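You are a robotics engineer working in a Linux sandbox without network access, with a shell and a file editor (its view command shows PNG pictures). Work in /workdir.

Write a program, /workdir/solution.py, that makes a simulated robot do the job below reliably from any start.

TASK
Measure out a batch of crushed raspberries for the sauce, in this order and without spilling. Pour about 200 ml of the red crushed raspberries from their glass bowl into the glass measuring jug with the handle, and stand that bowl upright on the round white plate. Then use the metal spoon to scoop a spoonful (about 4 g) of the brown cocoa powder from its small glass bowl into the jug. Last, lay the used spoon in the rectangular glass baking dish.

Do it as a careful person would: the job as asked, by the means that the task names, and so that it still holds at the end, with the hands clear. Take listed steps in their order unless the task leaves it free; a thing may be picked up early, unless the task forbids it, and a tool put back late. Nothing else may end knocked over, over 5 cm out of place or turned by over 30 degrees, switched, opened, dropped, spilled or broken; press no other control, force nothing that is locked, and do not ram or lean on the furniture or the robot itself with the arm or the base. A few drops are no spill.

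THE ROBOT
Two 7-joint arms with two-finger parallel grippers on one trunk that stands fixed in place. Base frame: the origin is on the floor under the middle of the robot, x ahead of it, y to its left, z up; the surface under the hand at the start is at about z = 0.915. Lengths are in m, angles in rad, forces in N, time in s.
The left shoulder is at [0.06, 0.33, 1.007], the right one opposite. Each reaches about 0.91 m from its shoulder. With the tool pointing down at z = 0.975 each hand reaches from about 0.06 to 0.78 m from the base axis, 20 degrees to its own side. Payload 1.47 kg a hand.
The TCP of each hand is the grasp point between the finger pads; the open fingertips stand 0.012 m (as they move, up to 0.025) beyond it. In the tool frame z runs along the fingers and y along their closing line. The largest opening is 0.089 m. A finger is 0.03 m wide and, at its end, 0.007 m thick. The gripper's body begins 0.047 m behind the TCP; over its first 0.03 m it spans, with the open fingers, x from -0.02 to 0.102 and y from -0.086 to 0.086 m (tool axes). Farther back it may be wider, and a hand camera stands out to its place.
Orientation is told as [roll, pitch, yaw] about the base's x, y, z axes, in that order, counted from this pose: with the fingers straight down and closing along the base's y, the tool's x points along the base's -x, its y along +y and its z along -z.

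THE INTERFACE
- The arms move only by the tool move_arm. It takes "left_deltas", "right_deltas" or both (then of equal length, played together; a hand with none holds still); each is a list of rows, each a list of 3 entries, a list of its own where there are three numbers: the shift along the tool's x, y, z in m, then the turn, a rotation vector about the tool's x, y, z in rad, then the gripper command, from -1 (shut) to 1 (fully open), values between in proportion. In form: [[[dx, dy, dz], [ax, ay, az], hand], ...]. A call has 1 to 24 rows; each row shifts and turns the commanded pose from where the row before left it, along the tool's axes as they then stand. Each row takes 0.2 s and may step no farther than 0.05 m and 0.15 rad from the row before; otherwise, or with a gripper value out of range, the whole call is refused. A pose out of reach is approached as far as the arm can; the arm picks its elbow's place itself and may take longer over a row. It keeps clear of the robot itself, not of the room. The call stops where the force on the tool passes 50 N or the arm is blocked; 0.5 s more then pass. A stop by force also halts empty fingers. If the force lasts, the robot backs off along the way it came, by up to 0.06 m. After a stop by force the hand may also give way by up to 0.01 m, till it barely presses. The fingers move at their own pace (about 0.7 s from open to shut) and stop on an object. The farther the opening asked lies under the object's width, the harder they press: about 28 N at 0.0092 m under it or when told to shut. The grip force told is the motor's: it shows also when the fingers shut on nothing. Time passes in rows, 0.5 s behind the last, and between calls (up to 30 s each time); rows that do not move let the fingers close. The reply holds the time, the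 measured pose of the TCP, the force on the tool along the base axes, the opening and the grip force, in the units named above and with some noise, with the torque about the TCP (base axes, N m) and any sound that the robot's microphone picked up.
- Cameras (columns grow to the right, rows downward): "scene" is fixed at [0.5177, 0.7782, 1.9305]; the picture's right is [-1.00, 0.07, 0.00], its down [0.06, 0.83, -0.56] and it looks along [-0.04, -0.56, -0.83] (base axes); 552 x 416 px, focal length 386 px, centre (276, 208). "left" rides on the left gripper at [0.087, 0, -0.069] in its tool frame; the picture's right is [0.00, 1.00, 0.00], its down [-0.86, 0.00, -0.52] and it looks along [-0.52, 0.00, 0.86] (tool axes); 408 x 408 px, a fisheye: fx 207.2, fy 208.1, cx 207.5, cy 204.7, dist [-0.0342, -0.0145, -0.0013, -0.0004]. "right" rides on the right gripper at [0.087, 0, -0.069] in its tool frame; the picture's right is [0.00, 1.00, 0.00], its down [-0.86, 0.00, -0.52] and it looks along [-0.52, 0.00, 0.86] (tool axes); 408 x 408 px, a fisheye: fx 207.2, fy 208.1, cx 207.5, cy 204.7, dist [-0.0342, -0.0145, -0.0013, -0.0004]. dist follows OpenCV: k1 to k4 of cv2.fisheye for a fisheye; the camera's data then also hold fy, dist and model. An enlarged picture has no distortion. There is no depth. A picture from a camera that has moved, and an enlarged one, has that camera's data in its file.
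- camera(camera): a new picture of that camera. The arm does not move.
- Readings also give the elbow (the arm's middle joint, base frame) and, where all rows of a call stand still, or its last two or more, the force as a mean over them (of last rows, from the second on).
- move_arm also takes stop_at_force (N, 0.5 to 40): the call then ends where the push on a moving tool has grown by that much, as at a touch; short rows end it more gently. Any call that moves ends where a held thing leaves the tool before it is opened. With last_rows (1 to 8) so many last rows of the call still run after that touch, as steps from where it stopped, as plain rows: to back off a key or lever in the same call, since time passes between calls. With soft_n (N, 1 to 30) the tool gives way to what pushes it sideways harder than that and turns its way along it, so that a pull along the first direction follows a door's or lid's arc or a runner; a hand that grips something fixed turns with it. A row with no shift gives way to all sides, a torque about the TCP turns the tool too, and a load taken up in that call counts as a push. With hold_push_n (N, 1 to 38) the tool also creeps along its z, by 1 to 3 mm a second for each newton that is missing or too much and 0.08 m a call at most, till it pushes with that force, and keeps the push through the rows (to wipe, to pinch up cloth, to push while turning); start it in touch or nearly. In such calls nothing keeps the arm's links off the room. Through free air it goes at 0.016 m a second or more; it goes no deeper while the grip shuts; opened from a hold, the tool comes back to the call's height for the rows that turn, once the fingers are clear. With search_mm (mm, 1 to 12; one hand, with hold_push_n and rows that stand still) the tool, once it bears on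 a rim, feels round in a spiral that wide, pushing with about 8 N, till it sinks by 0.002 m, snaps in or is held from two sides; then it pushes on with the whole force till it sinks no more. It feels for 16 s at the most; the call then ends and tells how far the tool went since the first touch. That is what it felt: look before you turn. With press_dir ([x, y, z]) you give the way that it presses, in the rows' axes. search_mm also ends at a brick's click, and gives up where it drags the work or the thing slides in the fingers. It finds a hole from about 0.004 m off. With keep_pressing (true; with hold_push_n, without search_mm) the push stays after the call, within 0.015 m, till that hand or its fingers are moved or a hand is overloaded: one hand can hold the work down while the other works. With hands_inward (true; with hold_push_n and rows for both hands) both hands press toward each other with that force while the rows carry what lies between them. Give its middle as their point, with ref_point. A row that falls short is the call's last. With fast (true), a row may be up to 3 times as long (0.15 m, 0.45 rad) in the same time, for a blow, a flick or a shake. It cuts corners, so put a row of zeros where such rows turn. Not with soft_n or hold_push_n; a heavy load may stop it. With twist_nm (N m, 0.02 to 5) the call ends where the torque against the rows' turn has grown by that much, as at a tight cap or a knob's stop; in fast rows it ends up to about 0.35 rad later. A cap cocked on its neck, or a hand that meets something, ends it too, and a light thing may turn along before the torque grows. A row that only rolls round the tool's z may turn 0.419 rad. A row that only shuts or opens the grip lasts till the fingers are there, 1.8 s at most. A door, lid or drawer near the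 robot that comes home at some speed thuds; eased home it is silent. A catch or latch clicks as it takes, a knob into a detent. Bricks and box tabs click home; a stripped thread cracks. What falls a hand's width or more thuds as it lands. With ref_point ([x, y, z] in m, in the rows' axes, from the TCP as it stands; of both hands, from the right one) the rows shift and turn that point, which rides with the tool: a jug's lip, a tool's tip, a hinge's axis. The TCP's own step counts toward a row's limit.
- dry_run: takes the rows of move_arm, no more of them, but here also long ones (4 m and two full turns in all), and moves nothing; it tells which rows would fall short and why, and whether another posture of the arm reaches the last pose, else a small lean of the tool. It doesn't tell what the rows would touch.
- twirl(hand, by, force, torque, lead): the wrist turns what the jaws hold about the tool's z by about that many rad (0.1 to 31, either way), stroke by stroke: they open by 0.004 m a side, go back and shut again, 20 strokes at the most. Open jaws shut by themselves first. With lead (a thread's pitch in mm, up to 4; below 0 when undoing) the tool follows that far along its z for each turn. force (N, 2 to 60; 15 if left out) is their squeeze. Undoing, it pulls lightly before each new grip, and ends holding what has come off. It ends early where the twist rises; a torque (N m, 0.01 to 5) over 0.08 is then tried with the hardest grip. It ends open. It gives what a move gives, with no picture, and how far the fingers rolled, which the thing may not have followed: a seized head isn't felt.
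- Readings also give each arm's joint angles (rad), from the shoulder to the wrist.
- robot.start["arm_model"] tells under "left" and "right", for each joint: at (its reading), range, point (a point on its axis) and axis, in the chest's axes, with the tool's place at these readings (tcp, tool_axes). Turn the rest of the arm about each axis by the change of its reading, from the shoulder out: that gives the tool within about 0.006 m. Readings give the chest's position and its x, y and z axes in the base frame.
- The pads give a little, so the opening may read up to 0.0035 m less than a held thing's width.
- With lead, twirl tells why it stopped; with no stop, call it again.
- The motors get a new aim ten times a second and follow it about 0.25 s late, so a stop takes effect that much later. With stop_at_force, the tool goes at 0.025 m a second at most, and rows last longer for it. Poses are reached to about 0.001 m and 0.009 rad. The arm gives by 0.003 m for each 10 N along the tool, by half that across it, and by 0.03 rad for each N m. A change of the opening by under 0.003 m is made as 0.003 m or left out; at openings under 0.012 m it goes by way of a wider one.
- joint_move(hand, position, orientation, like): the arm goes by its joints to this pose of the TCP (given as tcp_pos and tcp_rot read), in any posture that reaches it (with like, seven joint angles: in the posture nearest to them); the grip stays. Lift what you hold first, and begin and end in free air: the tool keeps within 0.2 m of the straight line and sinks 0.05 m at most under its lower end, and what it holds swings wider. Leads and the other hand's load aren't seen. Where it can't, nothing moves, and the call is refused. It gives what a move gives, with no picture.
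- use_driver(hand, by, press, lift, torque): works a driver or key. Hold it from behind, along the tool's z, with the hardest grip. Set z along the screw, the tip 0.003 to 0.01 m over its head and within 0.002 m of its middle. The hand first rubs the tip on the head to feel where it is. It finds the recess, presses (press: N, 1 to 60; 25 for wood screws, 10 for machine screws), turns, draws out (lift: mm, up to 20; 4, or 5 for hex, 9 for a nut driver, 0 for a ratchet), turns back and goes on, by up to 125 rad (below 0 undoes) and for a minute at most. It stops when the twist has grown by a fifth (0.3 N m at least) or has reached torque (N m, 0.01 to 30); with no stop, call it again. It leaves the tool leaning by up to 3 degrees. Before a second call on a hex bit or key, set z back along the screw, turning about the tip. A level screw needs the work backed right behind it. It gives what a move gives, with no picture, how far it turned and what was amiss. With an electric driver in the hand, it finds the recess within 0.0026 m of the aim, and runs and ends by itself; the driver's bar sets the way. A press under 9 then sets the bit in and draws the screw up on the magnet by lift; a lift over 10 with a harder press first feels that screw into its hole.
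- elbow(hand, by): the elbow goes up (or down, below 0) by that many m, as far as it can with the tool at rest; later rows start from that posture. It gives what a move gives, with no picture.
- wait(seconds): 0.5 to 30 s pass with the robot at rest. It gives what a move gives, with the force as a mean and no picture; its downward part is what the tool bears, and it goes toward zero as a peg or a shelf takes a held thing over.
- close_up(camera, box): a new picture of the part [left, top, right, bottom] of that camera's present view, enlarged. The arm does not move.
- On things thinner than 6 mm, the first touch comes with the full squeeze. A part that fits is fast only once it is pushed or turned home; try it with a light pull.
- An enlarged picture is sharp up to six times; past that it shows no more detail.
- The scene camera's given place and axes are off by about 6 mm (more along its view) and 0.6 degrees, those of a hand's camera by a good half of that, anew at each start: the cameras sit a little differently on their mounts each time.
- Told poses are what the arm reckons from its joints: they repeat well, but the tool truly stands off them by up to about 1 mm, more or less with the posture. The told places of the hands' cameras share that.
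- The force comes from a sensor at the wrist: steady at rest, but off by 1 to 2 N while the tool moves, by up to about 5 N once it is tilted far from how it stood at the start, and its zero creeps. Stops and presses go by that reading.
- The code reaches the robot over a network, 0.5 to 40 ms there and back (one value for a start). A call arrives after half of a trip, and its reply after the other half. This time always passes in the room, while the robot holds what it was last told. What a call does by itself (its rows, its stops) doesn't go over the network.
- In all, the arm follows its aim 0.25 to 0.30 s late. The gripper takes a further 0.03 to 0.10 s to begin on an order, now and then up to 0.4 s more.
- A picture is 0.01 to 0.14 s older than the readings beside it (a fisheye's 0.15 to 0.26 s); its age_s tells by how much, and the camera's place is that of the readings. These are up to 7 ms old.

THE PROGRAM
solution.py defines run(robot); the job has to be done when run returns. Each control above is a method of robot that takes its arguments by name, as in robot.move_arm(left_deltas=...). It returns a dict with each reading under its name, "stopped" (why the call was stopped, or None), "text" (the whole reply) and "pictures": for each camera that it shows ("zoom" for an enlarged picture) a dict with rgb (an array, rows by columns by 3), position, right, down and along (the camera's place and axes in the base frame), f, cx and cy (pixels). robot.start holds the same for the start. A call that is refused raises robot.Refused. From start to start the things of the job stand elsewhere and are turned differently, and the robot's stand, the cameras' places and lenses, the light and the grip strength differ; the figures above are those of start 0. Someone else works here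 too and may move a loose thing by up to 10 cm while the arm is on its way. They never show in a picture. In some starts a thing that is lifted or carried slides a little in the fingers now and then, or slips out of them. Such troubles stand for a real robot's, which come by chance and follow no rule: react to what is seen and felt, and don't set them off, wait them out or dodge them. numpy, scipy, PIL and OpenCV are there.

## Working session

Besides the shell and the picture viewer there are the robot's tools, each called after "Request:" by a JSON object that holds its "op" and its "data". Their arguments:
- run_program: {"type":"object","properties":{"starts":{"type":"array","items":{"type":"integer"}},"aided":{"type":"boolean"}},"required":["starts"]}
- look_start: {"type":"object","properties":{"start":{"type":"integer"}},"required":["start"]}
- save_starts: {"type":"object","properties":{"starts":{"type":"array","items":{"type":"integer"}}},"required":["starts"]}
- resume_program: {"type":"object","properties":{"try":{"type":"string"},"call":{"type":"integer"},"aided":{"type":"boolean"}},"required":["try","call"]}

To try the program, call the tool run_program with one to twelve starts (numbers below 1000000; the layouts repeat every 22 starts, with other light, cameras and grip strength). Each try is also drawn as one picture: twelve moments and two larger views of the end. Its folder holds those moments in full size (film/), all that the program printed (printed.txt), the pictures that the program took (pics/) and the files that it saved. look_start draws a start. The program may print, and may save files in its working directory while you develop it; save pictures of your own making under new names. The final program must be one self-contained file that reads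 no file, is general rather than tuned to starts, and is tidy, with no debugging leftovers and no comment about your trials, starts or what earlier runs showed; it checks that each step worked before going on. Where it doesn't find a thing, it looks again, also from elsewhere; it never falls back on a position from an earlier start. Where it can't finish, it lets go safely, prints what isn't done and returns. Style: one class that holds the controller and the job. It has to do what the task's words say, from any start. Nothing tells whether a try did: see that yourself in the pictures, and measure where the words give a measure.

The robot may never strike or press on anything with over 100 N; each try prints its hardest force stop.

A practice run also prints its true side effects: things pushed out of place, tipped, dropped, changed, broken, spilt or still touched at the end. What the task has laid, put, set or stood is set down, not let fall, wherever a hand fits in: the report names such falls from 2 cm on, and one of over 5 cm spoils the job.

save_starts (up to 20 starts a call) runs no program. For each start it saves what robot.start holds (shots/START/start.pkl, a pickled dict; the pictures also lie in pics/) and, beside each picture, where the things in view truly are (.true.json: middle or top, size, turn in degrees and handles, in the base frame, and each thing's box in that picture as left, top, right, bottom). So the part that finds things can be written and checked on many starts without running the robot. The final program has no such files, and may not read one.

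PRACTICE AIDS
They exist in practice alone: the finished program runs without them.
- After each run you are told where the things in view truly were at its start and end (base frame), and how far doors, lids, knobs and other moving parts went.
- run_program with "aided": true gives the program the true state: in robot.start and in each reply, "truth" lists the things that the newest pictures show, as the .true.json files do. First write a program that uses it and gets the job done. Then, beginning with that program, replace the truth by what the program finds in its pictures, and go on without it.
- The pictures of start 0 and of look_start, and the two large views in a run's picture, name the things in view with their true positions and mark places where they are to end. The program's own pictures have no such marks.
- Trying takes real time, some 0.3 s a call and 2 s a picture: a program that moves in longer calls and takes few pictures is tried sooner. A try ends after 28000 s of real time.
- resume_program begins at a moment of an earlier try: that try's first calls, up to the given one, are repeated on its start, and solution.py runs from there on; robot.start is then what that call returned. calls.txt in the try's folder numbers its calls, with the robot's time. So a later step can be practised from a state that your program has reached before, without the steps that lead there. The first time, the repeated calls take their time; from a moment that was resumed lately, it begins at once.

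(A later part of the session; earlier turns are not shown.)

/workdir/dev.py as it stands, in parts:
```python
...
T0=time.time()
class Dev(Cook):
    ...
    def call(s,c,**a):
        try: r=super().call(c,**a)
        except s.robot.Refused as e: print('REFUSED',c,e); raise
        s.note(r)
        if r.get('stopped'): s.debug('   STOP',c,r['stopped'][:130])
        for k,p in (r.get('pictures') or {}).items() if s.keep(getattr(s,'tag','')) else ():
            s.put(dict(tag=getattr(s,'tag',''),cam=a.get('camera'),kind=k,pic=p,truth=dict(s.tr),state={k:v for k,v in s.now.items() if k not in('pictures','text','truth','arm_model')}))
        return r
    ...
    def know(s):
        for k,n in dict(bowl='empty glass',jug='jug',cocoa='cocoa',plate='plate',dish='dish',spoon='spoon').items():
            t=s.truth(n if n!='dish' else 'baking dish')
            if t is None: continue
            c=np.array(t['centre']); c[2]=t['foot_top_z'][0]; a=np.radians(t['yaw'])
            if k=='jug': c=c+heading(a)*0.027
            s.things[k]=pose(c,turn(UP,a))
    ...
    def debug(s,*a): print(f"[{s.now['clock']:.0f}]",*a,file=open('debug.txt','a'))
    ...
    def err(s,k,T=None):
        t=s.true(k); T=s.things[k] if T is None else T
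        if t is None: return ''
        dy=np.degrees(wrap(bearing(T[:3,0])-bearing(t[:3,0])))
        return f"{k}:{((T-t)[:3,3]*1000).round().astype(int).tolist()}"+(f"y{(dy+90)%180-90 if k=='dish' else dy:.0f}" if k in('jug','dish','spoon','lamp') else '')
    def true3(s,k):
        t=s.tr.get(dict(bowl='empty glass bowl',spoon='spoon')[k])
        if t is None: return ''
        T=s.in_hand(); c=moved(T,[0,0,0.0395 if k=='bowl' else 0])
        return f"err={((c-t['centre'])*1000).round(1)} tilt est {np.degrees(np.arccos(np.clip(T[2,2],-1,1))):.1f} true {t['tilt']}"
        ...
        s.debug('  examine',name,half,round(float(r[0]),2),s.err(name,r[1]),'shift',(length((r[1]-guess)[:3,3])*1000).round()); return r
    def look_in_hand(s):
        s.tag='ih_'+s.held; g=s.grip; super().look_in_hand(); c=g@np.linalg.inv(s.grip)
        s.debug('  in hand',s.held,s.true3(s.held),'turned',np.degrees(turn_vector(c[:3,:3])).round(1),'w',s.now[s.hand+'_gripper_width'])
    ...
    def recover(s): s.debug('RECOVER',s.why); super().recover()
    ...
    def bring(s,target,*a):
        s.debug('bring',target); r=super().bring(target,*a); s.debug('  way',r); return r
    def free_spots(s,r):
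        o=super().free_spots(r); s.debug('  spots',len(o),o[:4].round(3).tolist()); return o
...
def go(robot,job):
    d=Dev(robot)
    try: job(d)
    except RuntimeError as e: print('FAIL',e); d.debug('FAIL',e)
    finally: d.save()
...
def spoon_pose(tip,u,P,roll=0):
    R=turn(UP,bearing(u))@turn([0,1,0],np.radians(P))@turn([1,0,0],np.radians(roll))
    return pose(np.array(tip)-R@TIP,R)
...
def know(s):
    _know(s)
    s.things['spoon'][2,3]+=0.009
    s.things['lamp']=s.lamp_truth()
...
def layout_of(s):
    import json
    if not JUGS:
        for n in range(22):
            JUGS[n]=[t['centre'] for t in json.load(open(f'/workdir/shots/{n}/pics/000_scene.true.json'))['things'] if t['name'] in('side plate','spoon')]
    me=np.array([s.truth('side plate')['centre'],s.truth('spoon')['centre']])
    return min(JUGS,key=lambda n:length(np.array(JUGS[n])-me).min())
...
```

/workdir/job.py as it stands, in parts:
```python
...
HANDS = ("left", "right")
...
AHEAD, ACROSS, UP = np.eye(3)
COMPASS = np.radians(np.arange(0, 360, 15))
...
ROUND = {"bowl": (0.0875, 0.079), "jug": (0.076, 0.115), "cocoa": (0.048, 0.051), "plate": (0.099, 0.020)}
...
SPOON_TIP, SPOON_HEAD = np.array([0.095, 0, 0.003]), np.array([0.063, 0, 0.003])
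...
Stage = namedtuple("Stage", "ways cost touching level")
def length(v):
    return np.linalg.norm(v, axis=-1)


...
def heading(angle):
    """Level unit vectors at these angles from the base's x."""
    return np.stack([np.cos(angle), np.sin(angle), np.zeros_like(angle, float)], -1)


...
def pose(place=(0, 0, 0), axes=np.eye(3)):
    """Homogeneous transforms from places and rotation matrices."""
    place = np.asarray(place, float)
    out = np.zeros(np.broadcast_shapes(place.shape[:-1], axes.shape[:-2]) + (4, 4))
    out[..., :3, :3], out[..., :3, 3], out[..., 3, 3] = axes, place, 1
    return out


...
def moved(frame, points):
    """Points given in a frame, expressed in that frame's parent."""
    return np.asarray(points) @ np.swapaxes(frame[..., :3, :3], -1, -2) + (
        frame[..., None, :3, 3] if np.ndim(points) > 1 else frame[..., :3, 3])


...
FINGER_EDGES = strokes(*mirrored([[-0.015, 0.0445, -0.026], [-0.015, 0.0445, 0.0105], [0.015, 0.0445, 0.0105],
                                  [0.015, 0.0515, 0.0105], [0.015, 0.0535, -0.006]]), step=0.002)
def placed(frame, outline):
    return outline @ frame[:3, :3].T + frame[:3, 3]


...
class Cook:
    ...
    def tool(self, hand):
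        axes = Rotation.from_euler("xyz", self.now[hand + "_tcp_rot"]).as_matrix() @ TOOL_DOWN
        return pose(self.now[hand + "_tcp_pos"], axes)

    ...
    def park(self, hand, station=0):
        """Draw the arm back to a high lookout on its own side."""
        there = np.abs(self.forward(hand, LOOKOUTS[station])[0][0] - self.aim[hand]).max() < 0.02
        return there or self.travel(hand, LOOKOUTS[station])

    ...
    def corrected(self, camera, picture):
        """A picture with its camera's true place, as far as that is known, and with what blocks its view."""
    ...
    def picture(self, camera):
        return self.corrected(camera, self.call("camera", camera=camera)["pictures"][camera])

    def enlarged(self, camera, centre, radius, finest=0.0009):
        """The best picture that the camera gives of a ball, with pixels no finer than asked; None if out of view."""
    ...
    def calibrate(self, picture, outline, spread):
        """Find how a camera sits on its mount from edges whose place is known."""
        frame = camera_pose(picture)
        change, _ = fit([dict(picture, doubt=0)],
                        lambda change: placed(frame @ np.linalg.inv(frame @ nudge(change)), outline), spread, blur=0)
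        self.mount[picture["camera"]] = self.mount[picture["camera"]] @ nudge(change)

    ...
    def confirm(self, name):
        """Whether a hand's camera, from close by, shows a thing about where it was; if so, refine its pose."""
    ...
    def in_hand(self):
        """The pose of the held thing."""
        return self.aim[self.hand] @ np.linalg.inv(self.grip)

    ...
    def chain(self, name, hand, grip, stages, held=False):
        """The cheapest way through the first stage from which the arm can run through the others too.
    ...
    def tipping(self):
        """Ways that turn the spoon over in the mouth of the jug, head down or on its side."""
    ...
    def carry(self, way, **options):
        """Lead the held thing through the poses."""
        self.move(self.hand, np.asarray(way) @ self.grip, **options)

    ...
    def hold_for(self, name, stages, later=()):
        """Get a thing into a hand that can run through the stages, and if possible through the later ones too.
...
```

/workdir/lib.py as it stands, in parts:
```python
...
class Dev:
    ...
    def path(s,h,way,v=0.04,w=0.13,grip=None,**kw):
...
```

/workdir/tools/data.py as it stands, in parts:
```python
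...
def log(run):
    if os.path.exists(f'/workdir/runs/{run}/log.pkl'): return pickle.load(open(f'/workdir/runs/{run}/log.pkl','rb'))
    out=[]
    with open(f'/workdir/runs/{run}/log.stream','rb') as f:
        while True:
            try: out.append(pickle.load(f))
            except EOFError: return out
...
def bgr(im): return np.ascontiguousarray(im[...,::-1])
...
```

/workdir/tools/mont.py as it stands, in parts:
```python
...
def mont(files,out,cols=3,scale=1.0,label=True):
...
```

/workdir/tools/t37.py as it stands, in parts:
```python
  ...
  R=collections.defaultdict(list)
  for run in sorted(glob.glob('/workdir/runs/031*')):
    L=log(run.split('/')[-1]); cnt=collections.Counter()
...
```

```bash
cd /workdir; ls runs | tail -30; cat runs/031_start234/debug.txt; cat tools/show.py
```

```text
027_start201
027_start202
027_start203
027_start204
027_start205
027_start206
028_start199
028_start200
028_start201
028_start202
028_start203
028_start204
028_start205
028_start206
029_start206
030_start198
030_start203
030_start209
031_start220
031_start221
031_start222
031_start223
031_start225
031_start226
031_start228
031_start230
031_start231
031_start234
031_start235
031_start239
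[0] STEP survey wall 0
[40]   examine bowl 0.025 3.2 bowl:[1, 0, 0] shift 3.0
[40]   examine cocoa 0.025 2.97 cocoa:[1, 1, 0] shift 2.0
[40]   examine plate 0.025 3.36 plate:[1, 2, 0] shift 7.0
[40]   examine jug 0.025 2.6 jug:[1, 1, 0]y0 shift 2.0
[40]   examine lamp 0.025 2.41 lamp:[16, -1, 0]y8 shift 5.0
[40]   examine dish 0.025 1.63 dish:[1, 0, 0]y-1 shift 4.0
[40]   examine spoon 0.025 2.0 spoon:[1, 12, 0]y-1 shift 8.0
[40] bowl:[1, 0, 0] cocoa:[1, 1, 0] plate:[1, 2, 0] jug:[1, 1, 0]y0 lamp:[16, -1, 0]y8 dish:[1, 0, 0]y-1 spoon:[1, 12, 0]y-1
[40] STEP scoop wall 124
[40] takers [(2.6, 'right', [0.64, 0.0, -0.77], 3)] 0.3s
[40] pick spoon right tool z [ 0.64  0.   -0.77] x [0.77 0.   0.64] yaw 84.0
[56]   examine spoon 0.12 2.17 spoon:[1, 4, 0]y0 shift 8.0
[58]   examine spoon 0.12 1.26 spoon:[0, 4, 0]y-1 shift 0.0
[62]    STOP move_arm stopped in row 6 (right hand): the force on the tool changed by as much as was asked; the commanded pose now lies on the row's lin
[66]   picked spoon 0.0087 22.4 err=[ 0.4  3.4 -0. ] tilt est 0.0 true 1
[66] bring cocoa
[66]   in hand spoon err=[0.9 3.5 0.5] tilt est 0.4 true 1 turned [-0.   0.4 -0.4] w 0.0087
[70]   examine cocoa 0.12 2.96 cocoa:[4, 2, 0] shift 3.0
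[70]   in hand spoon err=[ 1.1  3.3 -1.2] tilt est 43.8 true 43 turned [0.  1.8 0.2] w 0.0087
[70]   way 5
[70] scoop 0 5
[80]   scooped err=[2.  4.2 2. ] tilt est 0.0 true 1 cocoa:[4, 2, 0]
[80]   in hand spoon err=[1.7 3.5 2. ] tilt est 0.3 true 1 turned [0.  0.3 0.4] w 0.0087
[80]   brown 22.44
[80] bring jug
[80]   in hand spoon err=[1.8 3.5 2.1] tilt est 0.1 true 1 turned [-0.  -0.2  0.1] w 0.0087
[84]   examine jug 0.12 2.54 jug:[0, 1, 0]y-0 shift 1.0
[84]   in hand spoon err=[0.6 3.6 2.7] tilt est 0.8 true 1 turned [ 0.   0.8 -0.1] w 0.0087
[84]   way 54
[84]   brown 19.34
[84]   spots 40 [[0.615, -0.364, 0.915, 0.1], [0.579, -0.367, 0.915, 0.09], [0.543, -0.367, 0.915, 0.083], [0.63, -0.331, 0.915, 0.082]]
[84] bring None
[84]   in hand spoon err=[0.7 2.5 2.7] tilt est 1.1 true 1 turned [-0.   0.2 -0. ] w 0.0087
[88]   in hand spoon err=[3.7 2.8 2.3] tilt est 0.9 true 2 turned [-0.  -0.9  0.1] w 0.0087
[88]   way 52
[88]   brown 21.28
[98]   in hand spoon err=[2.7 3.5 2.3] tilt est 0.7 true 1 turned [-0.   0.7 -0.3] w 0.0087
[98]   brown 2.15
[98] STEP lay_spoon wall 332
[98] takers [(0.0, 'left', [0.64, 0.0, -0.77], 1), (0.2, 'left', [0.34, 0.0, -0.94], 1), (0.3, 'left', [-0.64, 0.0, -0.77], 1), (2.1, 'right', [0.64, 0.0, -0.77], 1)] 0.3s
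[98]   spots 40 [[0.612, -0.37, 0.915, 0.094], [0.576, -0.373, 0.915, 0.084], [0.54, -0.373, 0.915, 0.077], [0.639, -0.394, 0.915, 0.076]]
[98] bring None
[98]   in hand spoon err=[2.7 2.6 2.7] tilt est 1.0 true 1 turned [0.  0.4 0.1] w 0.0087
[109]   in hand spoon err=[ 3.3 -1.6  3.4] tilt est 0.2 true 2 turned [-0.  -0.2  0.4] w 0.0084
[109]   way 149
[109] put spoon [ 0.5041 -0.3457  0.924 ] -30.0
[113]    STOP move_arm stopped in row 6 (right hand): the force on the tool changed by as much as was asked; the commanded pose now lies on the row's lin
[117]   examine spoon 0.12 1.36 spoon:[2, -6, 0]y4 shift 4.0
[127]   put done spoon:[2, -6, 0]y4
[127] takers [(0.0, 'left', [0.64, 0.0, -0.77], 1), (0.2, 'left', [0.34, 0.0, -0.94], 1), (0.3, 'left', [-0.64, 0.0, -0.77], 1), (2.1, 'right', [0.64, 0.0, -0.77], 1)] 0.3s
[127] pick spoon left tool z [ 0.64  0.   -0.77] x [0.77 0.   0.64] yaw -26.0
[140]   examine spoon 0.12 1.49 spoon:[4, -1, 0]y0 shift 5.0
[142]   examine spoon 0.12 1.03 spoon:[6, 1, 0]y-4 shift 3.0
[146]    STOP move_arm stopped in row 4 (left hand): the force on the tool changed by as much as was asked; the commanded pose now lies on the row's line
[150]   picked spoon 0.0087 21.5 err=[ 4.  -3.2 -0. ] tilt est 0.0 true 8
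[150] bring dish
[150]   in hand spoon err=[ 4.4 -2.6 -0.3] tilt est 1.3 true 8 turned [-0.   1.3 -0.1] w 0.0087
[156]   examine dish 0.12 1.09 dish:[3, -1, 0]y0 shift 3.0
[156]   in hand spoon err=[ 7.  -0.6 -2.2] tilt est 6.6 true 12 turned [-0.   6.6 -0.7] w 0.0084
[156]   way 105
[156] put spoon [0.6058 0.3686 0.931 ] -7.0
[161]    STOP move_arm stopped in row 8 (left hand): the force on the tool changed by as much as was asked; the commanded pose now lies on the row's line
[165]   examine spoon 0.12 1.86 spoon:[7, 0, 2]y1 shift 3.0
[171]   put done spoon:[7, 0, 2]y1
[171] END wall 545 cpu 22
import sys,pickle,cv2,numpy as np
sys.path.insert(0,'/workdir/tools'); from mont import mont
run,cols,scale=sys.argv[1],int(sys.argv[2]),float(sys.argv[3]); tags=sys.argv[4:]
from data import log; L=log(run)
ims=[]
for i,e in enumerate(L):
    if not tags or any(e['tag']==t or (t.endswith('*') and e['tag'].startswith(t[:-1])) or t==str(i) for t in tags):
        im=np.ascontiguousarray(e['pic']['rgb'][...,::-1]); cv2.putText(im,f"{i} {e['tag']} {e['cam']}",(3,16),0,0.6,(0,255,255),2); ims.append(im)
print(len(L),len(ims),[i.shape for i in ims][:6])
mont(ims,'/workdir/view/a.png',cols,scale)
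```

```bash
cd /workdir/tools; cat > t39.py <<'EOF'
from t37 import *
ims=[]
for run in sorted(glob.glob('/workdir/runs/031*')):
    L=log(run.split('/')[-1]); k=0
    for e in L:
        if e['tag'] in('brown','side','before') and k<4 and run[-3:] in('234','222','225','223'):
            if e['tag']=='brown' and k==2: k+=0
            im=bgr(e['pic']['rgb']); im=cv2.resize(im,(380,380)); cv2.putText(im,run[-3:]+e['tag'],(3,16),0,0.6,(0,255,255),2); ims.append(im); k+=1
mont(ims,'/workdir/view/a.png',4,1.0)
EOF
python t39.py; grep -h "scoop " ../runs/031*/debug.txt
```

```text
[47] STEP scoop wall 170
[40] STEP scoop wall 129
[41] STEP scoop wall 152
[72] scoop 0 5
[37] STEP scoop wall 121
[101] scoop -0.008 5
[40] STEP scoop wall 145
[81] scoop -0.004 1
[42] STEP scoop wall 139
[254] scoop 0 5
[43] STEP scoop wall 138
[88] scoop 0 20
[142] scoop 0 4
[102] STEP scoop wall 274
[102] STEP scoop wall 285
[40] STEP scoop wall 124
[70] scoop 0 5
[37] STEP scoop wall 138
[123] scoop -0.008 18
[46] STEP scoop wall 162
[78] scoop -0.008 5
```

View /workdir/view/a.png

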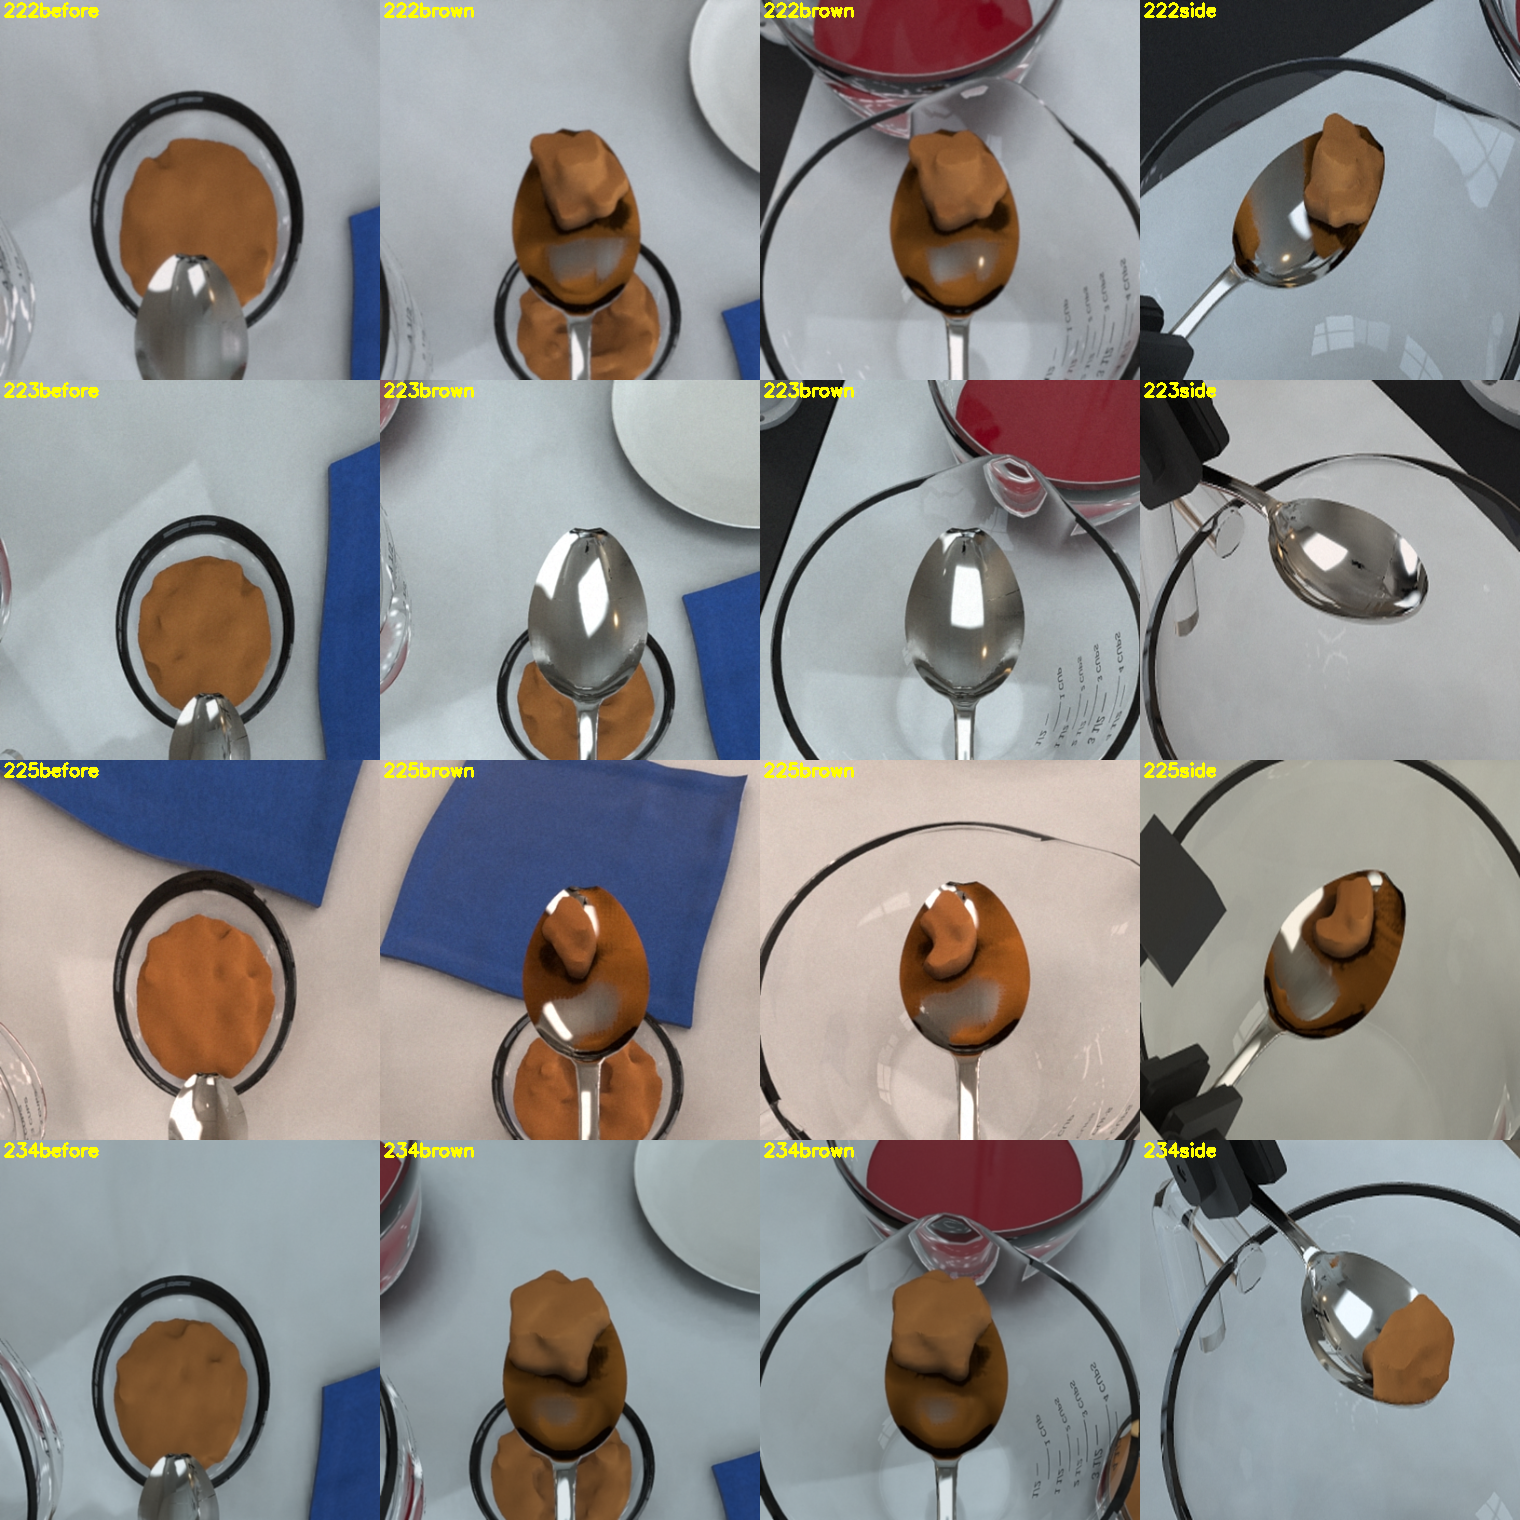

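```bash
cd /workdir; cat > solution.py <<'EOF'
import sys; sys.path.insert(0,'/workdir')
from dev import *
def run(robot): go(robot,job)
TAIL=[[0.023, 0.014, 35],[0.031, 0.020, 27], [0.034, 0.032, 17], [0.034, 0.047, 7], [0.034, 0.064, 0], [0.034, 0.145, 0]]
PATHS=dict(base=[[-0.020, 0.085, 42], [-0.018, 0.040, 45], [-0.004, 0.017, 45], [0.010, 0.012, 42]]+TAIL,
           steep=[[-0.020, 0.085, 50], [-0.020, 0.035, 64], [-0.012, 0.015, 60], [0.008, 0.012, 44]]+TAIL)
def job(d):
    n=layout_of(d); key=int(abs(d.now['left_tcp_pos'][0])*1e4)
    kind,depth,dumps={2:('base',0.004,1),5:('base',0.004,3),8:('steep',0,1),9:('steep',0.003,1),12:('steep',0.003,3),14:('base',0.002,1),18:('steep',0.003,1),19:('steep',0,3),20:('base',0.004,1)}[n]
    for h in HANDS:
        d.calibrate(dict(d.corrected(h,d.cameras[h]),opening=None),placed(d.tool(h),FINGER_EDGES),[0.002,0.002,0.003,0.004,0.004,0.004]); d.opening[h]=0.0
    d.know(); d.debug('variant',n,kind,depth,dumps)
    for h in HANDS: d.park(h,1); d.views.append(d.picture(h))
    for h in HANDS: d.park(h)
    d.know()
    def scooping():
        ahead,height,pitch=np.array(PATHS[kind]).T
        height=height-depth*np.array([0,0,1,1,1,0.7,0.3,0,0,0]); direction=COMPASS[:,None]
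        tip=d.things["cocoa"][:3,3]+ahead[:,None]*heading(direction)+height[:,None]*UP
        cost=sum(3*np.cos(COMPASS-a)**2 for a in d.scoops)+np.zeros(24)
        return Stage(d.spoon_pose(tip,direction,SPOON_TIP,pitch),cost,("cocoa","counter"),False)
    def pics(t):
        d.tag=t
        for c in (d.hand,'scene'): d.enlarged(c,moved(d.in_hand(),SPOON_HEAD),0.05,0.0002)
    def scoop():
        d.hold_for("spoon",[scooping,d.tipping])
        i=d.bring("cocoa",scooping,[d.tipping])
        d.debug('scoop',kind,depth,i); d.tag='before'; d.enlarged(d.hand,moved(d.things['cocoa'],0.03*UP),0.07)
        way=scooping().ways[i]; d.scoops.append(COMPASS[i])
        d.carry(way[:4],speed=0.03,spin=0.35); d.debug('  low',d.true3('spoon'),d.now[d.hand+'_force'])
        d.carry(way[4:],speed=0.03,spin=0.35)
        d.debug('  scooped',d.true3('spoon'),d.err('cocoa')); d.look_in_hand(); pics('load')
        if len(d.scoops)>dumps:
            back=[d.spoon_pose(d.things['cocoa'][:3,3]+a*heading(COMPASS[i])+z*UP,COMPASS[i],SPOON_TIP,p) for a,z,p in ((0.02,0.08,10),(0.005,0.06,40),(-0.005,0.05,80))]
            d.carry(back,speed=0.05,spin=0.5); d.call('wait',seconds=2); d.carry([back[1],back[0],way[-1]],speed=0.05,spin=0.6)
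            d.look_in_hand(); pics('rest'); return
        J=d.things['jug']; spots=d.free_spots(0.05); spots=spots[np.argsort(length(spots[:,:3]-J[:3,3]))]
        ROUND['jug2']=(0.1,0.115); d.things['jug2']=J
        try:
            for spot in spots[:12]:
                d.things['jug']=pose(spot[:3]-0.03*UP)
                if d.chain('spoon',d.hand,d.grip,[d.tipping()],True): break
            k=d.bring(None,d.tipping); way=d.tipping().ways[k]; pics('dump')
        finally: d.things['jug']=d.things.pop('jug2')
        d.carry(way[:-1],speed=0.05,spin=0.5); d.call('wait',seconds=2); d.carry([way[-1],way[0]],speed=0.05,spin=0.6)
        d.look_in_hand(); pics('rest')
    for k in range(3):
        if time.time()-T0>700: break
        try: scoop()
        except RuntimeError as e:
            d.debug('TROUBLE',e); print('TROUBLE',e)
            d.recover()
    print(n,kind,depth,dumps,len(d.scoops))
EOF
sed -i 's/def recover(s): s.debug(.RECOVER.,s.why)/def recover(s): s.debug("RECOVER",getattr(s,"why",""))/' dev.py
python - <<'EOF'
import re
s=open('/workdir/dev.py').read()
s=s.replace("    def look_in_hand(s):","""    def confirm(s,name):
        s.tag='cf_'+name; r=super().confirm(name); s.debug('  confirm',name,r,s.err(name)); return r
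    def look_in_hand(s):""",1)
open('/workdir/dev.py','w').write(s)
EOF
python -c "import solution"
```

```text
(no output)
```

Request:
{"op": "run_program", "data": {"starts": [244,247,250,251,254,256,260,261,262,266,272,278], "aided": true}}

```text
start 244: the program ran to its end; ended at 141 s after 89 calls; force stops 0; side effects: spilled 6 ml or g; dessert spoon is still touched; something was spilt; picture: runs/032_start244/film.png
truly, at the start (base frame, m): empty glass bowl middle [0.308, 0.099, 0.955], turned 15.0 degrees; glass measuring jug middle [0.38, -0.127, 0.972], turned 90.0 degrees; side plate middle [0.746, 0.011, 0.925], turned 175.0 degrees; spoon middle [0.492, -0.349, 0.924], turned 58.0 degrees; small bowl of cocoa middle [0.532, -0.118, 0.94], turned -100.0 degrees; glass baking dish middle [0.561, 0.39, 0.941], turned 174.0 degrees
truly, at the end (base frame, m): empty glass bowl middle [0.308, 0.099, 0.955], turned 15.0 degrees; glass measuring jug middle [0.38, -0.127, 0.972], turned 90.0 degrees; side plate middle [0.746, 0.011, 0.925], turned 175.0 degrees; spoon middle [0.517, -0.06, 1.05], turned -75.0 degrees; small bowl of cocoa middle [0.532, -0.118, 0.94], turned -100.0 degrees; glass baking dish middle [0.561, 0.39, 0.941], turned 174.0 degrees; dish cloth middle [0.723, -0.238, 0.918], its own corners [[0.834, -0.352, 0.92], [0.839, -0.135, 0.918], [0.619, -0.128, 0.918], [0.614, -0.346, 0.918]], 100% lying open
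truly, parts that move: work lamp button slides from 0 (shut) to 2 (open) mm: -0 at the start, -0 to -0 on the way, -0 at the end
2 base 0.004 1 3

start 247: the program ran to its end; ended at 158 s after 118 calls; force stops 0; side effects: spilled 10 ml or g; dessert spoon is still touched; something was spilt; picture: runs/032_start247/film.png
truly, at the start (base frame, m): empty glass bowl middle [0.45, 0.019, 0.955], turned 7.0 degrees; glass measuring jug middle [0.534, -0.229, 0.972], turned -10.0 degrees; side plate middle [0.856, -0.019, 0.925], turned 54.0 degrees; spoon middle [0.441, -0.442, 0.924], turned -125.0 degrees; small bowl of cocoa middle [0.647, -0.392, 0.94], turned 9.0 degrees; glass baking dish middle [0.54, 0.294, 0.941], turned -2.0 degrees
truly, at the end (base frame, m): empty glass bowl middle [0.45, 0.019, 0.955], turned 7.0 degrees; glass measuring jug middle [0.534, -0.229, 0.972], turned -10.0 degrees; side plate middle [0.856, -0.019, 0.925], turned 54.0 degrees; spoon middle [0.415, -0.378, 1.02], turned 13.0 degrees; small bowl of cocoa middle [0.647, -0.392, 0.94], turned 10.0 degrees; glass baking dish middle [0.54, 0.294, 0.941], turned -2.0 degrees; rechargeable work lamp middle [0.775, -0.564, 1.146], turned 90.0 degrees; dish cloth middle [0.823, -0.338, 0.918], its own corners [[0.934, -0.452, 0.92], [0.939, -0.235, 0.918], [0.719, -0.228, 0.918], [0.714, -0.446, 0.918]], 100% lying open
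truly, parts that move: bowl drawer slides from 0 (shut) to 390 (open) mm: 0 at the start, 0 to 0 on the way, 0 at the end; work lamp button slides from 0 (shut) to 2 (open) mm: -0 at the start, -0 to -0 on the way, -0 at the end
5 base 0.004 3 3

start 250: the program ran to its end; ended at 135 s after 84 calls; force stops 0; side effects: spilled 6 ml or g; dessert spoon is still touched; something was spilt; picture: runs/032_start250/film.png
truly, at the start (base frame, m): empty glass bowl middle [0.55, 0.05, 0.955], turned 90.0 degrees; glass measuring jug middle [0.463, -0.261, 0.972], turned -120.0 degrees; side plate middle [0.806, 0.001, 0.925], turned 91.0 degrees; spoon middle [0.628, -0.439, 0.924], turned -89.0 degrees; small bowl of cocoa middle [0.685, -0.254, 0.94], turned -82.0 degrees; glass baking dish middle [0.491, 0.365, 0.941], turned 88.0 degrees
truly, at the end (base frame, m): empty glass bowl middle [0.55, 0.05, 0.955], turned 90.0 degrees; glass measuring jug middle [0.463, -0.261, 0.972], turned -120.0 degrees; side plate middle [0.806, 0.001, 0.925], turned 91.0 degrees; spoon middle [0.66, -0.212, 1.045], turned -61.0 degrees; small bowl of cocoa middle [0.685, -0.254, 0.94], turned -82.0 degrees; glass baking dish middle [0.491, 0.365, 0.941], turned 88.0 degrees; dish cloth middle [0.873, -0.288, 0.918], its own corners [[0.984, -0.402, 0.92], [0.989, -0.184, 0.918], [0.769, -0.178, 0.918], [0.764, -0.396, 0.918]], 100% lying open; rechargeable work lamp middle [0.825, -0.513, 1.146], turned 90.0 degrees; work lamp button middle [0.895, -0.535, 0.935], slid to -0.0 (shut 0.0, open 0.002)
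truly, parts that move: work lamp button slides from 0 (shut) to 2 (open) mm: -0 at the start, -0 to -0 on the way, -0 at the end
TROUBLE the arm fell short
TROUBLE the arm fell short
8 steep 0 1 3

start 251: the program ran to its end; ended at 44 s after 30 calls; force stops 0; side effects: none; picture: runs/032_start251/film.png
truly, at the start (base frame, m): empty glass bowl middle [0.55, 0.05, 0.955], turned 90.0 degrees; glass measuring jug middle [0.509, -0.163, 0.972], turned -15.0 degrees; side plate middle [0.841, 0.04, 0.925], turned 71.0 degrees; spoon middle [0.576, -0.549, 0.924], turned 26.0 degrees; small bowl of cocoa middle [0.7, -0.18, 0.94], turned 180.0 degrees; glass baking dish middle [0.6, 0.3, 0.941], turned 180.0 degrees
truly, at the end (base frame, m): empty glass bowl middle [0.55, 0.05, 0.955], turned 90.0 degrees; glass measuring jug middle [0.509, -0.163, 0.972], turned -15.0 degrees; side plate middle [0.841, 0.04, 0.925], turned 71.0 degrees; spoon middle [0.576, -0.549, 0.924], turned 26.0 degrees; small bowl of cocoa middle [0.7, -0.18, 0.94], turned 180.0 degrees; glass baking dish middle [0.6, 0.3, 0.941], turned 180.0 degrees
TROUBLE the place for the spoon is out of reach
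TROUBLE the place for the spoon is out of reach
TROUBLE the place for the spoon is out of reach
9 steep 0.003 1 0

start 254: the program ran to its end; ended at 152 s after 102 calls; force stops 0; side effects: spilled 14 ml or g; dessert spoon is still touched; something was spilt; picture: runs/032_start254/film.png
truly, at the start (base frame, m): empty glass bowl middle [0.452, 0.086, 0.955], turned 137.0 degrees; glass measuring jug middle [0.417, -0.16, 0.972], turned 6.0 degrees; side plate middle [0.755, 0.05, 0.925], turned -109.0 degrees; spoon middle [0.552, -0.463, 0.924], turned 75.0 degrees; small bowl of cocoa middle [0.605, -0.216, 0.94], turned 95.0 degrees; glass baking dish middle [0.55, 0.402, 0.941], turned 0.0 degrees
truly, at the end (base frame, m): empty glass bowl middle [0.452, 0.086, 0.955], turned 137.0 degrees; glass measuring jug middle [0.417, -0.16, 0.972], turned 6.0 degrees; side plate middle [0.755, 0.05, 0.925], turned -109.0 degrees; spoon middle [0.563, -0.11, 1.024], turned 105.0 degrees; small bowl of cocoa middle [0.605, -0.216, 0.94], turned 95.0 degrees; glass baking dish middle [0.55, 0.402, 0.941], turned 0.0 degrees; dish cloth middle [0.823, -0.238, 0.918], its own corners [[0.934, -0.352, 0.92], [0.939, -0.135, 0.918], [0.719, -0.128, 0.918], [0.714, -0.346, 0.918]], 100% lying open; rechargeable work lamp middle [0.775, -0.464, 1.146], turned 90.0 degrees
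truly, parts that move: work lamp button slides from 0 (shut) to 2 (open) mm: -0 at the start, -0 to -0 on the way, -0 at the end
12 steep 0.003 3 3

start 256: the program ran to its end; ended at 152 s after 108 calls; force stops 0; side effects: spilled 4 ml or g; dessert spoon is still touched; something was spilt; picture: runs/032_start256/film.png
truly, at the start (base frame, m): empty glass bowl middle [0.55, 0.1, 0.955], turned 90.0 degrees; glass measuring jug middle [0.53, -0.127, 0.972], turned 90.0 degrees; side plate middle [0.873, 0.065, 0.925], turned 106.0 degrees; spoon middle [0.466, -0.412, 0.924], turned 85.0 degrees; small bowl of cocoa middle [0.671, -0.116, 0.94], turned 87.0 degrees; glass baking dish middle [0.603, 0.37, 0.941], turned -7.0 degrees
truly, at the end (base frame, m): empty glass bowl middle [0.55, 0.1, 0.955], turned 90.0 degrees; glass measuring jug middle [0.53, -0.127, 0.972], turned 90.0 degrees; side plate middle [0.873, 0.065, 0.925], turned 106.0 degrees; spoon middle [0.724, -0.163, 1.057], turned 137.0 degrees; small bowl of cocoa middle [0.671, -0.116, 0.94], turned 87.0 degrees; glass baking dish middle [0.603, 0.37, 0.941], turned -7.0 degrees; dish cloth middle [0.873, -0.238, 0.918], its own corners [[0.984, -0.352, 0.92], [0.989, -0.134, 0.918], [0.769, -0.128, 0.918], [0.764, -0.346, 0.918]], 100% lying open; rechargeable work lamp middle [0.825, -0.463, 1.146], turned 90.0 degrees; work lamp button middle [0.895, -0.485, 0.935], slid to -0.0 (shut 0.0, open 0.002)
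truly, parts that move: work lamp button slides from 0 (shut) to 2 (open) mm: -0 at the start, -0 to -0 on the way, -0 at the end
TROUBLE the spoon has slid in the fingers
14 base 0.002 1 2

start 260: the program ran to its end; ended at 148 s after 93 calls; force stops 0; side effects: spilled 8 ml or g; dessert spoon is still touched; something was spilt; picture: runs/032_start260/film.png
truly, at the start (base frame, m): empty glass bowl middle [0.418, 0.084, 0.955], turned 106.0 degrees; glass measuring jug middle [0.437, -0.146, 0.972], turned 3.0 degrees; side plate middle [0.85, 0.092, 0.925], turned 18.0 degrees; spoon middle [0.517, -0.422, 0.924], turned -78.0 degrees; small bowl of cocoa middle [0.636, -0.165, 0.94], turned 84.0 degrees; glass baking dish middle [0.453, 0.462, 0.941], turned 106.0 degrees
truly, at the end (base frame, m): empty glass bowl middle [0.418, 0.084, 0.955], turned 106.0 degrees; glass measuring jug middle [0.437, -0.146, 0.972], turned 3.0 degrees; side plate middle [0.85, 0.092, 0.925], turned 18.0 degrees; spoon middle [0.611, -0.202, 1.048], turned 58.0 degrees; small bowl of cocoa middle [0.636, -0.165, 0.94], turned 84.0 degrees; glass baking dish middle [0.453, 0.462, 0.941], turned 106.0 degrees; dish cloth middle [0.823, -0.238, 0.918], its own corners [[0.934, -0.352, 0.92], [0.939, -0.135, 0.918], [0.719, -0.128, 0.918], [0.714, -0.346, 0.918]], 100% lying open; rechargeable work lamp middle [0.775, -0.464, 1.146], turned 90.0 degrees; work lamp button middle [0.845, -0.485, 0.935], slid to -0.0 (shut 0.0, open 0.002)
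truly, parts that move: work lamp button slides from 0 (shut) to 2 (open) mm: -0 at the start, -0 to -0 on the way, -0 at the end
TROUBLE the arm fell short
18 steep 0.003 1 3

start 261: the program ran to its end; ended at 47 s after 32 calls; force stops 0; side effects: none; picture: runs/032_start261/film.png
truly, at the start (base frame, m): empty glass bowl middle [0.61, 0.074, 0.955], turned 7.0 degrees; glass measuring jug middle [0.497, -0.134, 0.972], turned -9.0 degrees; side plate middle [0.897, 0.005, 0.925], turned 165.0 degrees; spoon middle [0.597, -0.384, 0.924], turned 22.0 degrees; small bowl of cocoa middle [0.7, -0.13, 0.94], turned 180.0 degrees; glass baking dish middle [0.618, 0.348, 0.941], turned -8.0 degrees
truly, at the end (base frame, m): empty glass bowl middle [0.61, 0.074, 0.955], turned 7.0 degrees; glass measuring jug middle [0.497, -0.134, 0.972], turned -9.0 degrees; side plate middle [0.897, 0.005, 0.925], turned 165.0 degrees; spoon middle [0.597, -0.384, 0.924], turned 22.0 degrees; small bowl of cocoa middle [0.7, -0.13, 0.94], turned 180.0 degrees; glass baking dish middle [0.618, 0.348, 0.941], turned -8.0 degrees
TROUBLE the place for the spoon is out of reach
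TROUBLE the place for the spoon is out of reach
TROUBLE the place for the spoon is out of reach
19 steep 0 3 0

start 262: the program ran to its end; ended at 131 s after 84 calls; force stops 0; side effects: spilled 9 ml or g; dessert spoon is still touched; something was spilt; picture: runs/032_start262/film.png
truly, at the start (base frame, m): empty glass bowl middle [0.55, 0.05, 0.955], turned 90.0 degrees; glass measuring jug middle [0.459, -0.178, 0.972], turned 87.0 degrees; side plate middle [0.774, -0.011, 0.925], turned 174.0 degrees; spoon middle [0.644, -0.384, 0.924], turned -89.0 degrees; small bowl of cocoa middle [0.692, -0.194, 0.94], turned -2.0 degrees; glass baking dish middle [0.633, 0.328, 0.941], turned -172.0 degrees
truly, at the end (base frame, m): empty glass bowl middle [0.55, 0.05, 0.955], turned 90.0 degrees; glass measuring jug middle [0.459, -0.178, 0.972], turned 87.0 degrees; side plate middle [0.774, -0.011, 0.925], turned 174.0 degrees; spoon middle [0.638, -0.225, 1.037], turned 29.0 degrees; small bowl of cocoa middle [0.692, -0.194, 0.94], turned -2.0 degrees; glass baking dish middle [0.633, 0.328, 0.941], turned -172.0 degrees; dish cloth middle [0.873, -0.288, 0.918], its own corners [[0.984, -0.402, 0.92], [0.989, -0.184, 0.918], [0.769, -0.178, 0.918], [0.764, -0.396, 0.918]], 100% lying open; rechargeable work lamp middle [0.825, -0.513, 1.146], turned 90.0 degrees
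truly, parts that move: work lamp button slides from 0 (shut) to 2 (open) mm: -0 at the start, -0 to -0 on the way, -0 at the end; baking drawer slides from 0 (shut) to 390 (open) mm: 0 at the start, 0 to 0 on the way, 0 at the end
TROUBLE the arm fell short
TROUBLE the arm fell short
20 base 0.004 1 3

start 266: the program ran to its end; ended at 143 s after 94 calls; force stops 0; side effects: spilled 5 ml or g; dessert spoon is still touched; something was spilt; picture: runs/032_start266/film.png
truly, at the start (base frame, m): empty glass bowl middle [0.308, 0.099, 0.955], turned 15.0 degrees; glass measuring jug middle [0.38, -0.127, 0.972], turned 90.0 degrees; side plate middle [0.746, 0.011, 0.925], turned 175.0 degrees; spoon middle [0.492, -0.349, 0.924], turned 58.0 degrees; small bowl of cocoa middle [0.532, -0.118, 0.94], turned -100.0 degrees; glass baking dish middle [0.561, 0.39, 0.941], turned 174.0 degrees
truly, at the end (base frame, m): empty glass bowl middle [0.308, 0.099, 0.955], turned 15.0 degrees; glass measuring jug middle [0.38, -0.127, 0.972], turned 90.0 degrees; side plate middle [0.746, 0.011, 0.925], turned 175.0 degrees; spoon middle [0.517, -0.056, 1.055], turned -76.0 degrees; small bowl of cocoa middle [0.533, -0.119, 0.94], turned -101.0 degrees; glass baking dish middle [0.561, 0.39, 0.941], turned 174.0 degrees; dish cloth middle [0.723, -0.238, 0.918], its own corners [[0.834, -0.352, 0.92], [0.839, -0.135, 0.918], [0.619, -0.128, 0.918], [0.614, -0.346, 0.918]], 100% lying open
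truly, parts that move: work lamp button slides from 0 (shut) to 2 (open) mm: -0 at the start, -0 to -0 on the way, -0 at the end
2 base 0.004 1 3

start 272: the program ran to its end; ended at 127 s after 82 calls; force stops 0; side effects: spilled 7 ml or g; dessert spoon is still touched; something was spilt; picture: runs/032_start272/film.png
truly, at the start (base frame, m): empty glass bowl middle [0.55, 0.05, 0.955], turned 90.0 degrees; glass measuring jug middle [0.463, -0.261, 0.972], turned -120.0 degrees; side plate middle [0.806, 0.001, 0.925], turned 91.0 degrees; spoon middle [0.628, -0.439, 0.924], turned -89.0 degrees; small bowl of cocoa middle [0.685, -0.254, 0.94], turned -82.0 degrees; glass baking dish middle [0.491, 0.365, 0.941], turned 88.0 degrees
truly, at the end (base frame, m): empty glass bowl middle [0.55, 0.05, 0.955], turned 90.0 degrees; glass measuring jug middle [0.463, -0.261, 0.972], turned -120.0 degrees; side plate middle [0.806, 0.001, 0.925], turned 91.0 degrees; spoon middle [0.659, -0.209, 1.045], turned -59.0 degrees; small bowl of cocoa middle [0.685, -0.254, 0.94], turned -82.0 degrees; glass baking dish middle [0.491, 0.365, 0.941], turned 88.0 degrees; dish cloth middle [0.873, -0.288, 0.918], its own corners [[0.984, -0.402, 0.92], [0.989, -0.184, 0.918], [0.769, -0.178, 0.918], [0.764, -0.396, 0.918]], 100% lying open; rechargeable work lamp middle [0.825, -0.513, 1.146], turned 90.0 degrees
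truly, parts that move: work lamp button slides from 0 (shut) to 2 (open) mm: -0 at the start, -0 to -0 on the way, -0 at the end
TROUBLE the arm fell short
TROUBLE the arm fell short
8 steep 0 1 3

start 278: the program ran to its end; ended at 120 s after 82 calls; force stops 0; side effects: spilled 7 ml or g; dessert spoon is still touched; something was spilt; picture: runs/032_start278/film.png
truly, at the start (base frame, m): empty glass bowl middle [0.55, 0.1, 0.955], turned 90.0 degrees; glass measuring jug middle [0.53, -0.127, 0.972], turned 90.0 degrees; side plate middle [0.873, 0.065, 0.925], turned 106.0 degrees; spoon middle [0.466, -0.412, 0.924], turned 85.0 degrees; small bowl of cocoa middle [0.671, -0.116, 0.94], turned 87.0 degrees; glass baking dish middle [0.603, 0.37, 0.941], turned -7.0 degrees
truly, at the end (base frame, m): empty glass bowl middle [0.55, 0.1, 0.955], turned 90.0 degrees; glass measuring jug middle [0.53, -0.127, 0.972], turned 90.0 degrees; side plate middle [0.873, 0.065, 0.925], turned 106.0 degrees; spoon middle [0.654, -0.172, 1.04], turned 75.0 degrees; small bowl of cocoa middle [0.671, -0.116, 0.94], turned 87.0 degrees; glass baking dish middle [0.603, 0.37, 0.941], turned -7.0 degrees; dish cloth middle [0.873, -0.238, 0.918], its own corners [[0.984, -0.352, 0.92], [0.989, -0.134, 0.918], [0.769, -0.128, 0.918], [0.764, -0.346, 0.918]], 100% lying open; rechargeable work lamp middle [0.825, -0.463, 1.146], turned 90.0 degrees; work lamp button middle [0.895, -0.485, 0.935], slid to -0.0 (shut 0.0, open 0.002)
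truly, parts that move: bowl drawer slides from 0 (shut) to 390 (open) mm: 0 at the start, 0 to 0 on the way, 0 at the end; work lamp button slides from 0 (shut) to 2 (open) mm: -0 at the start, -0 to -0 on the way, -0 at the end
TROUBLE the arm fell short
TROUBLE the arm fell short
14 base 0.002 1 3
```

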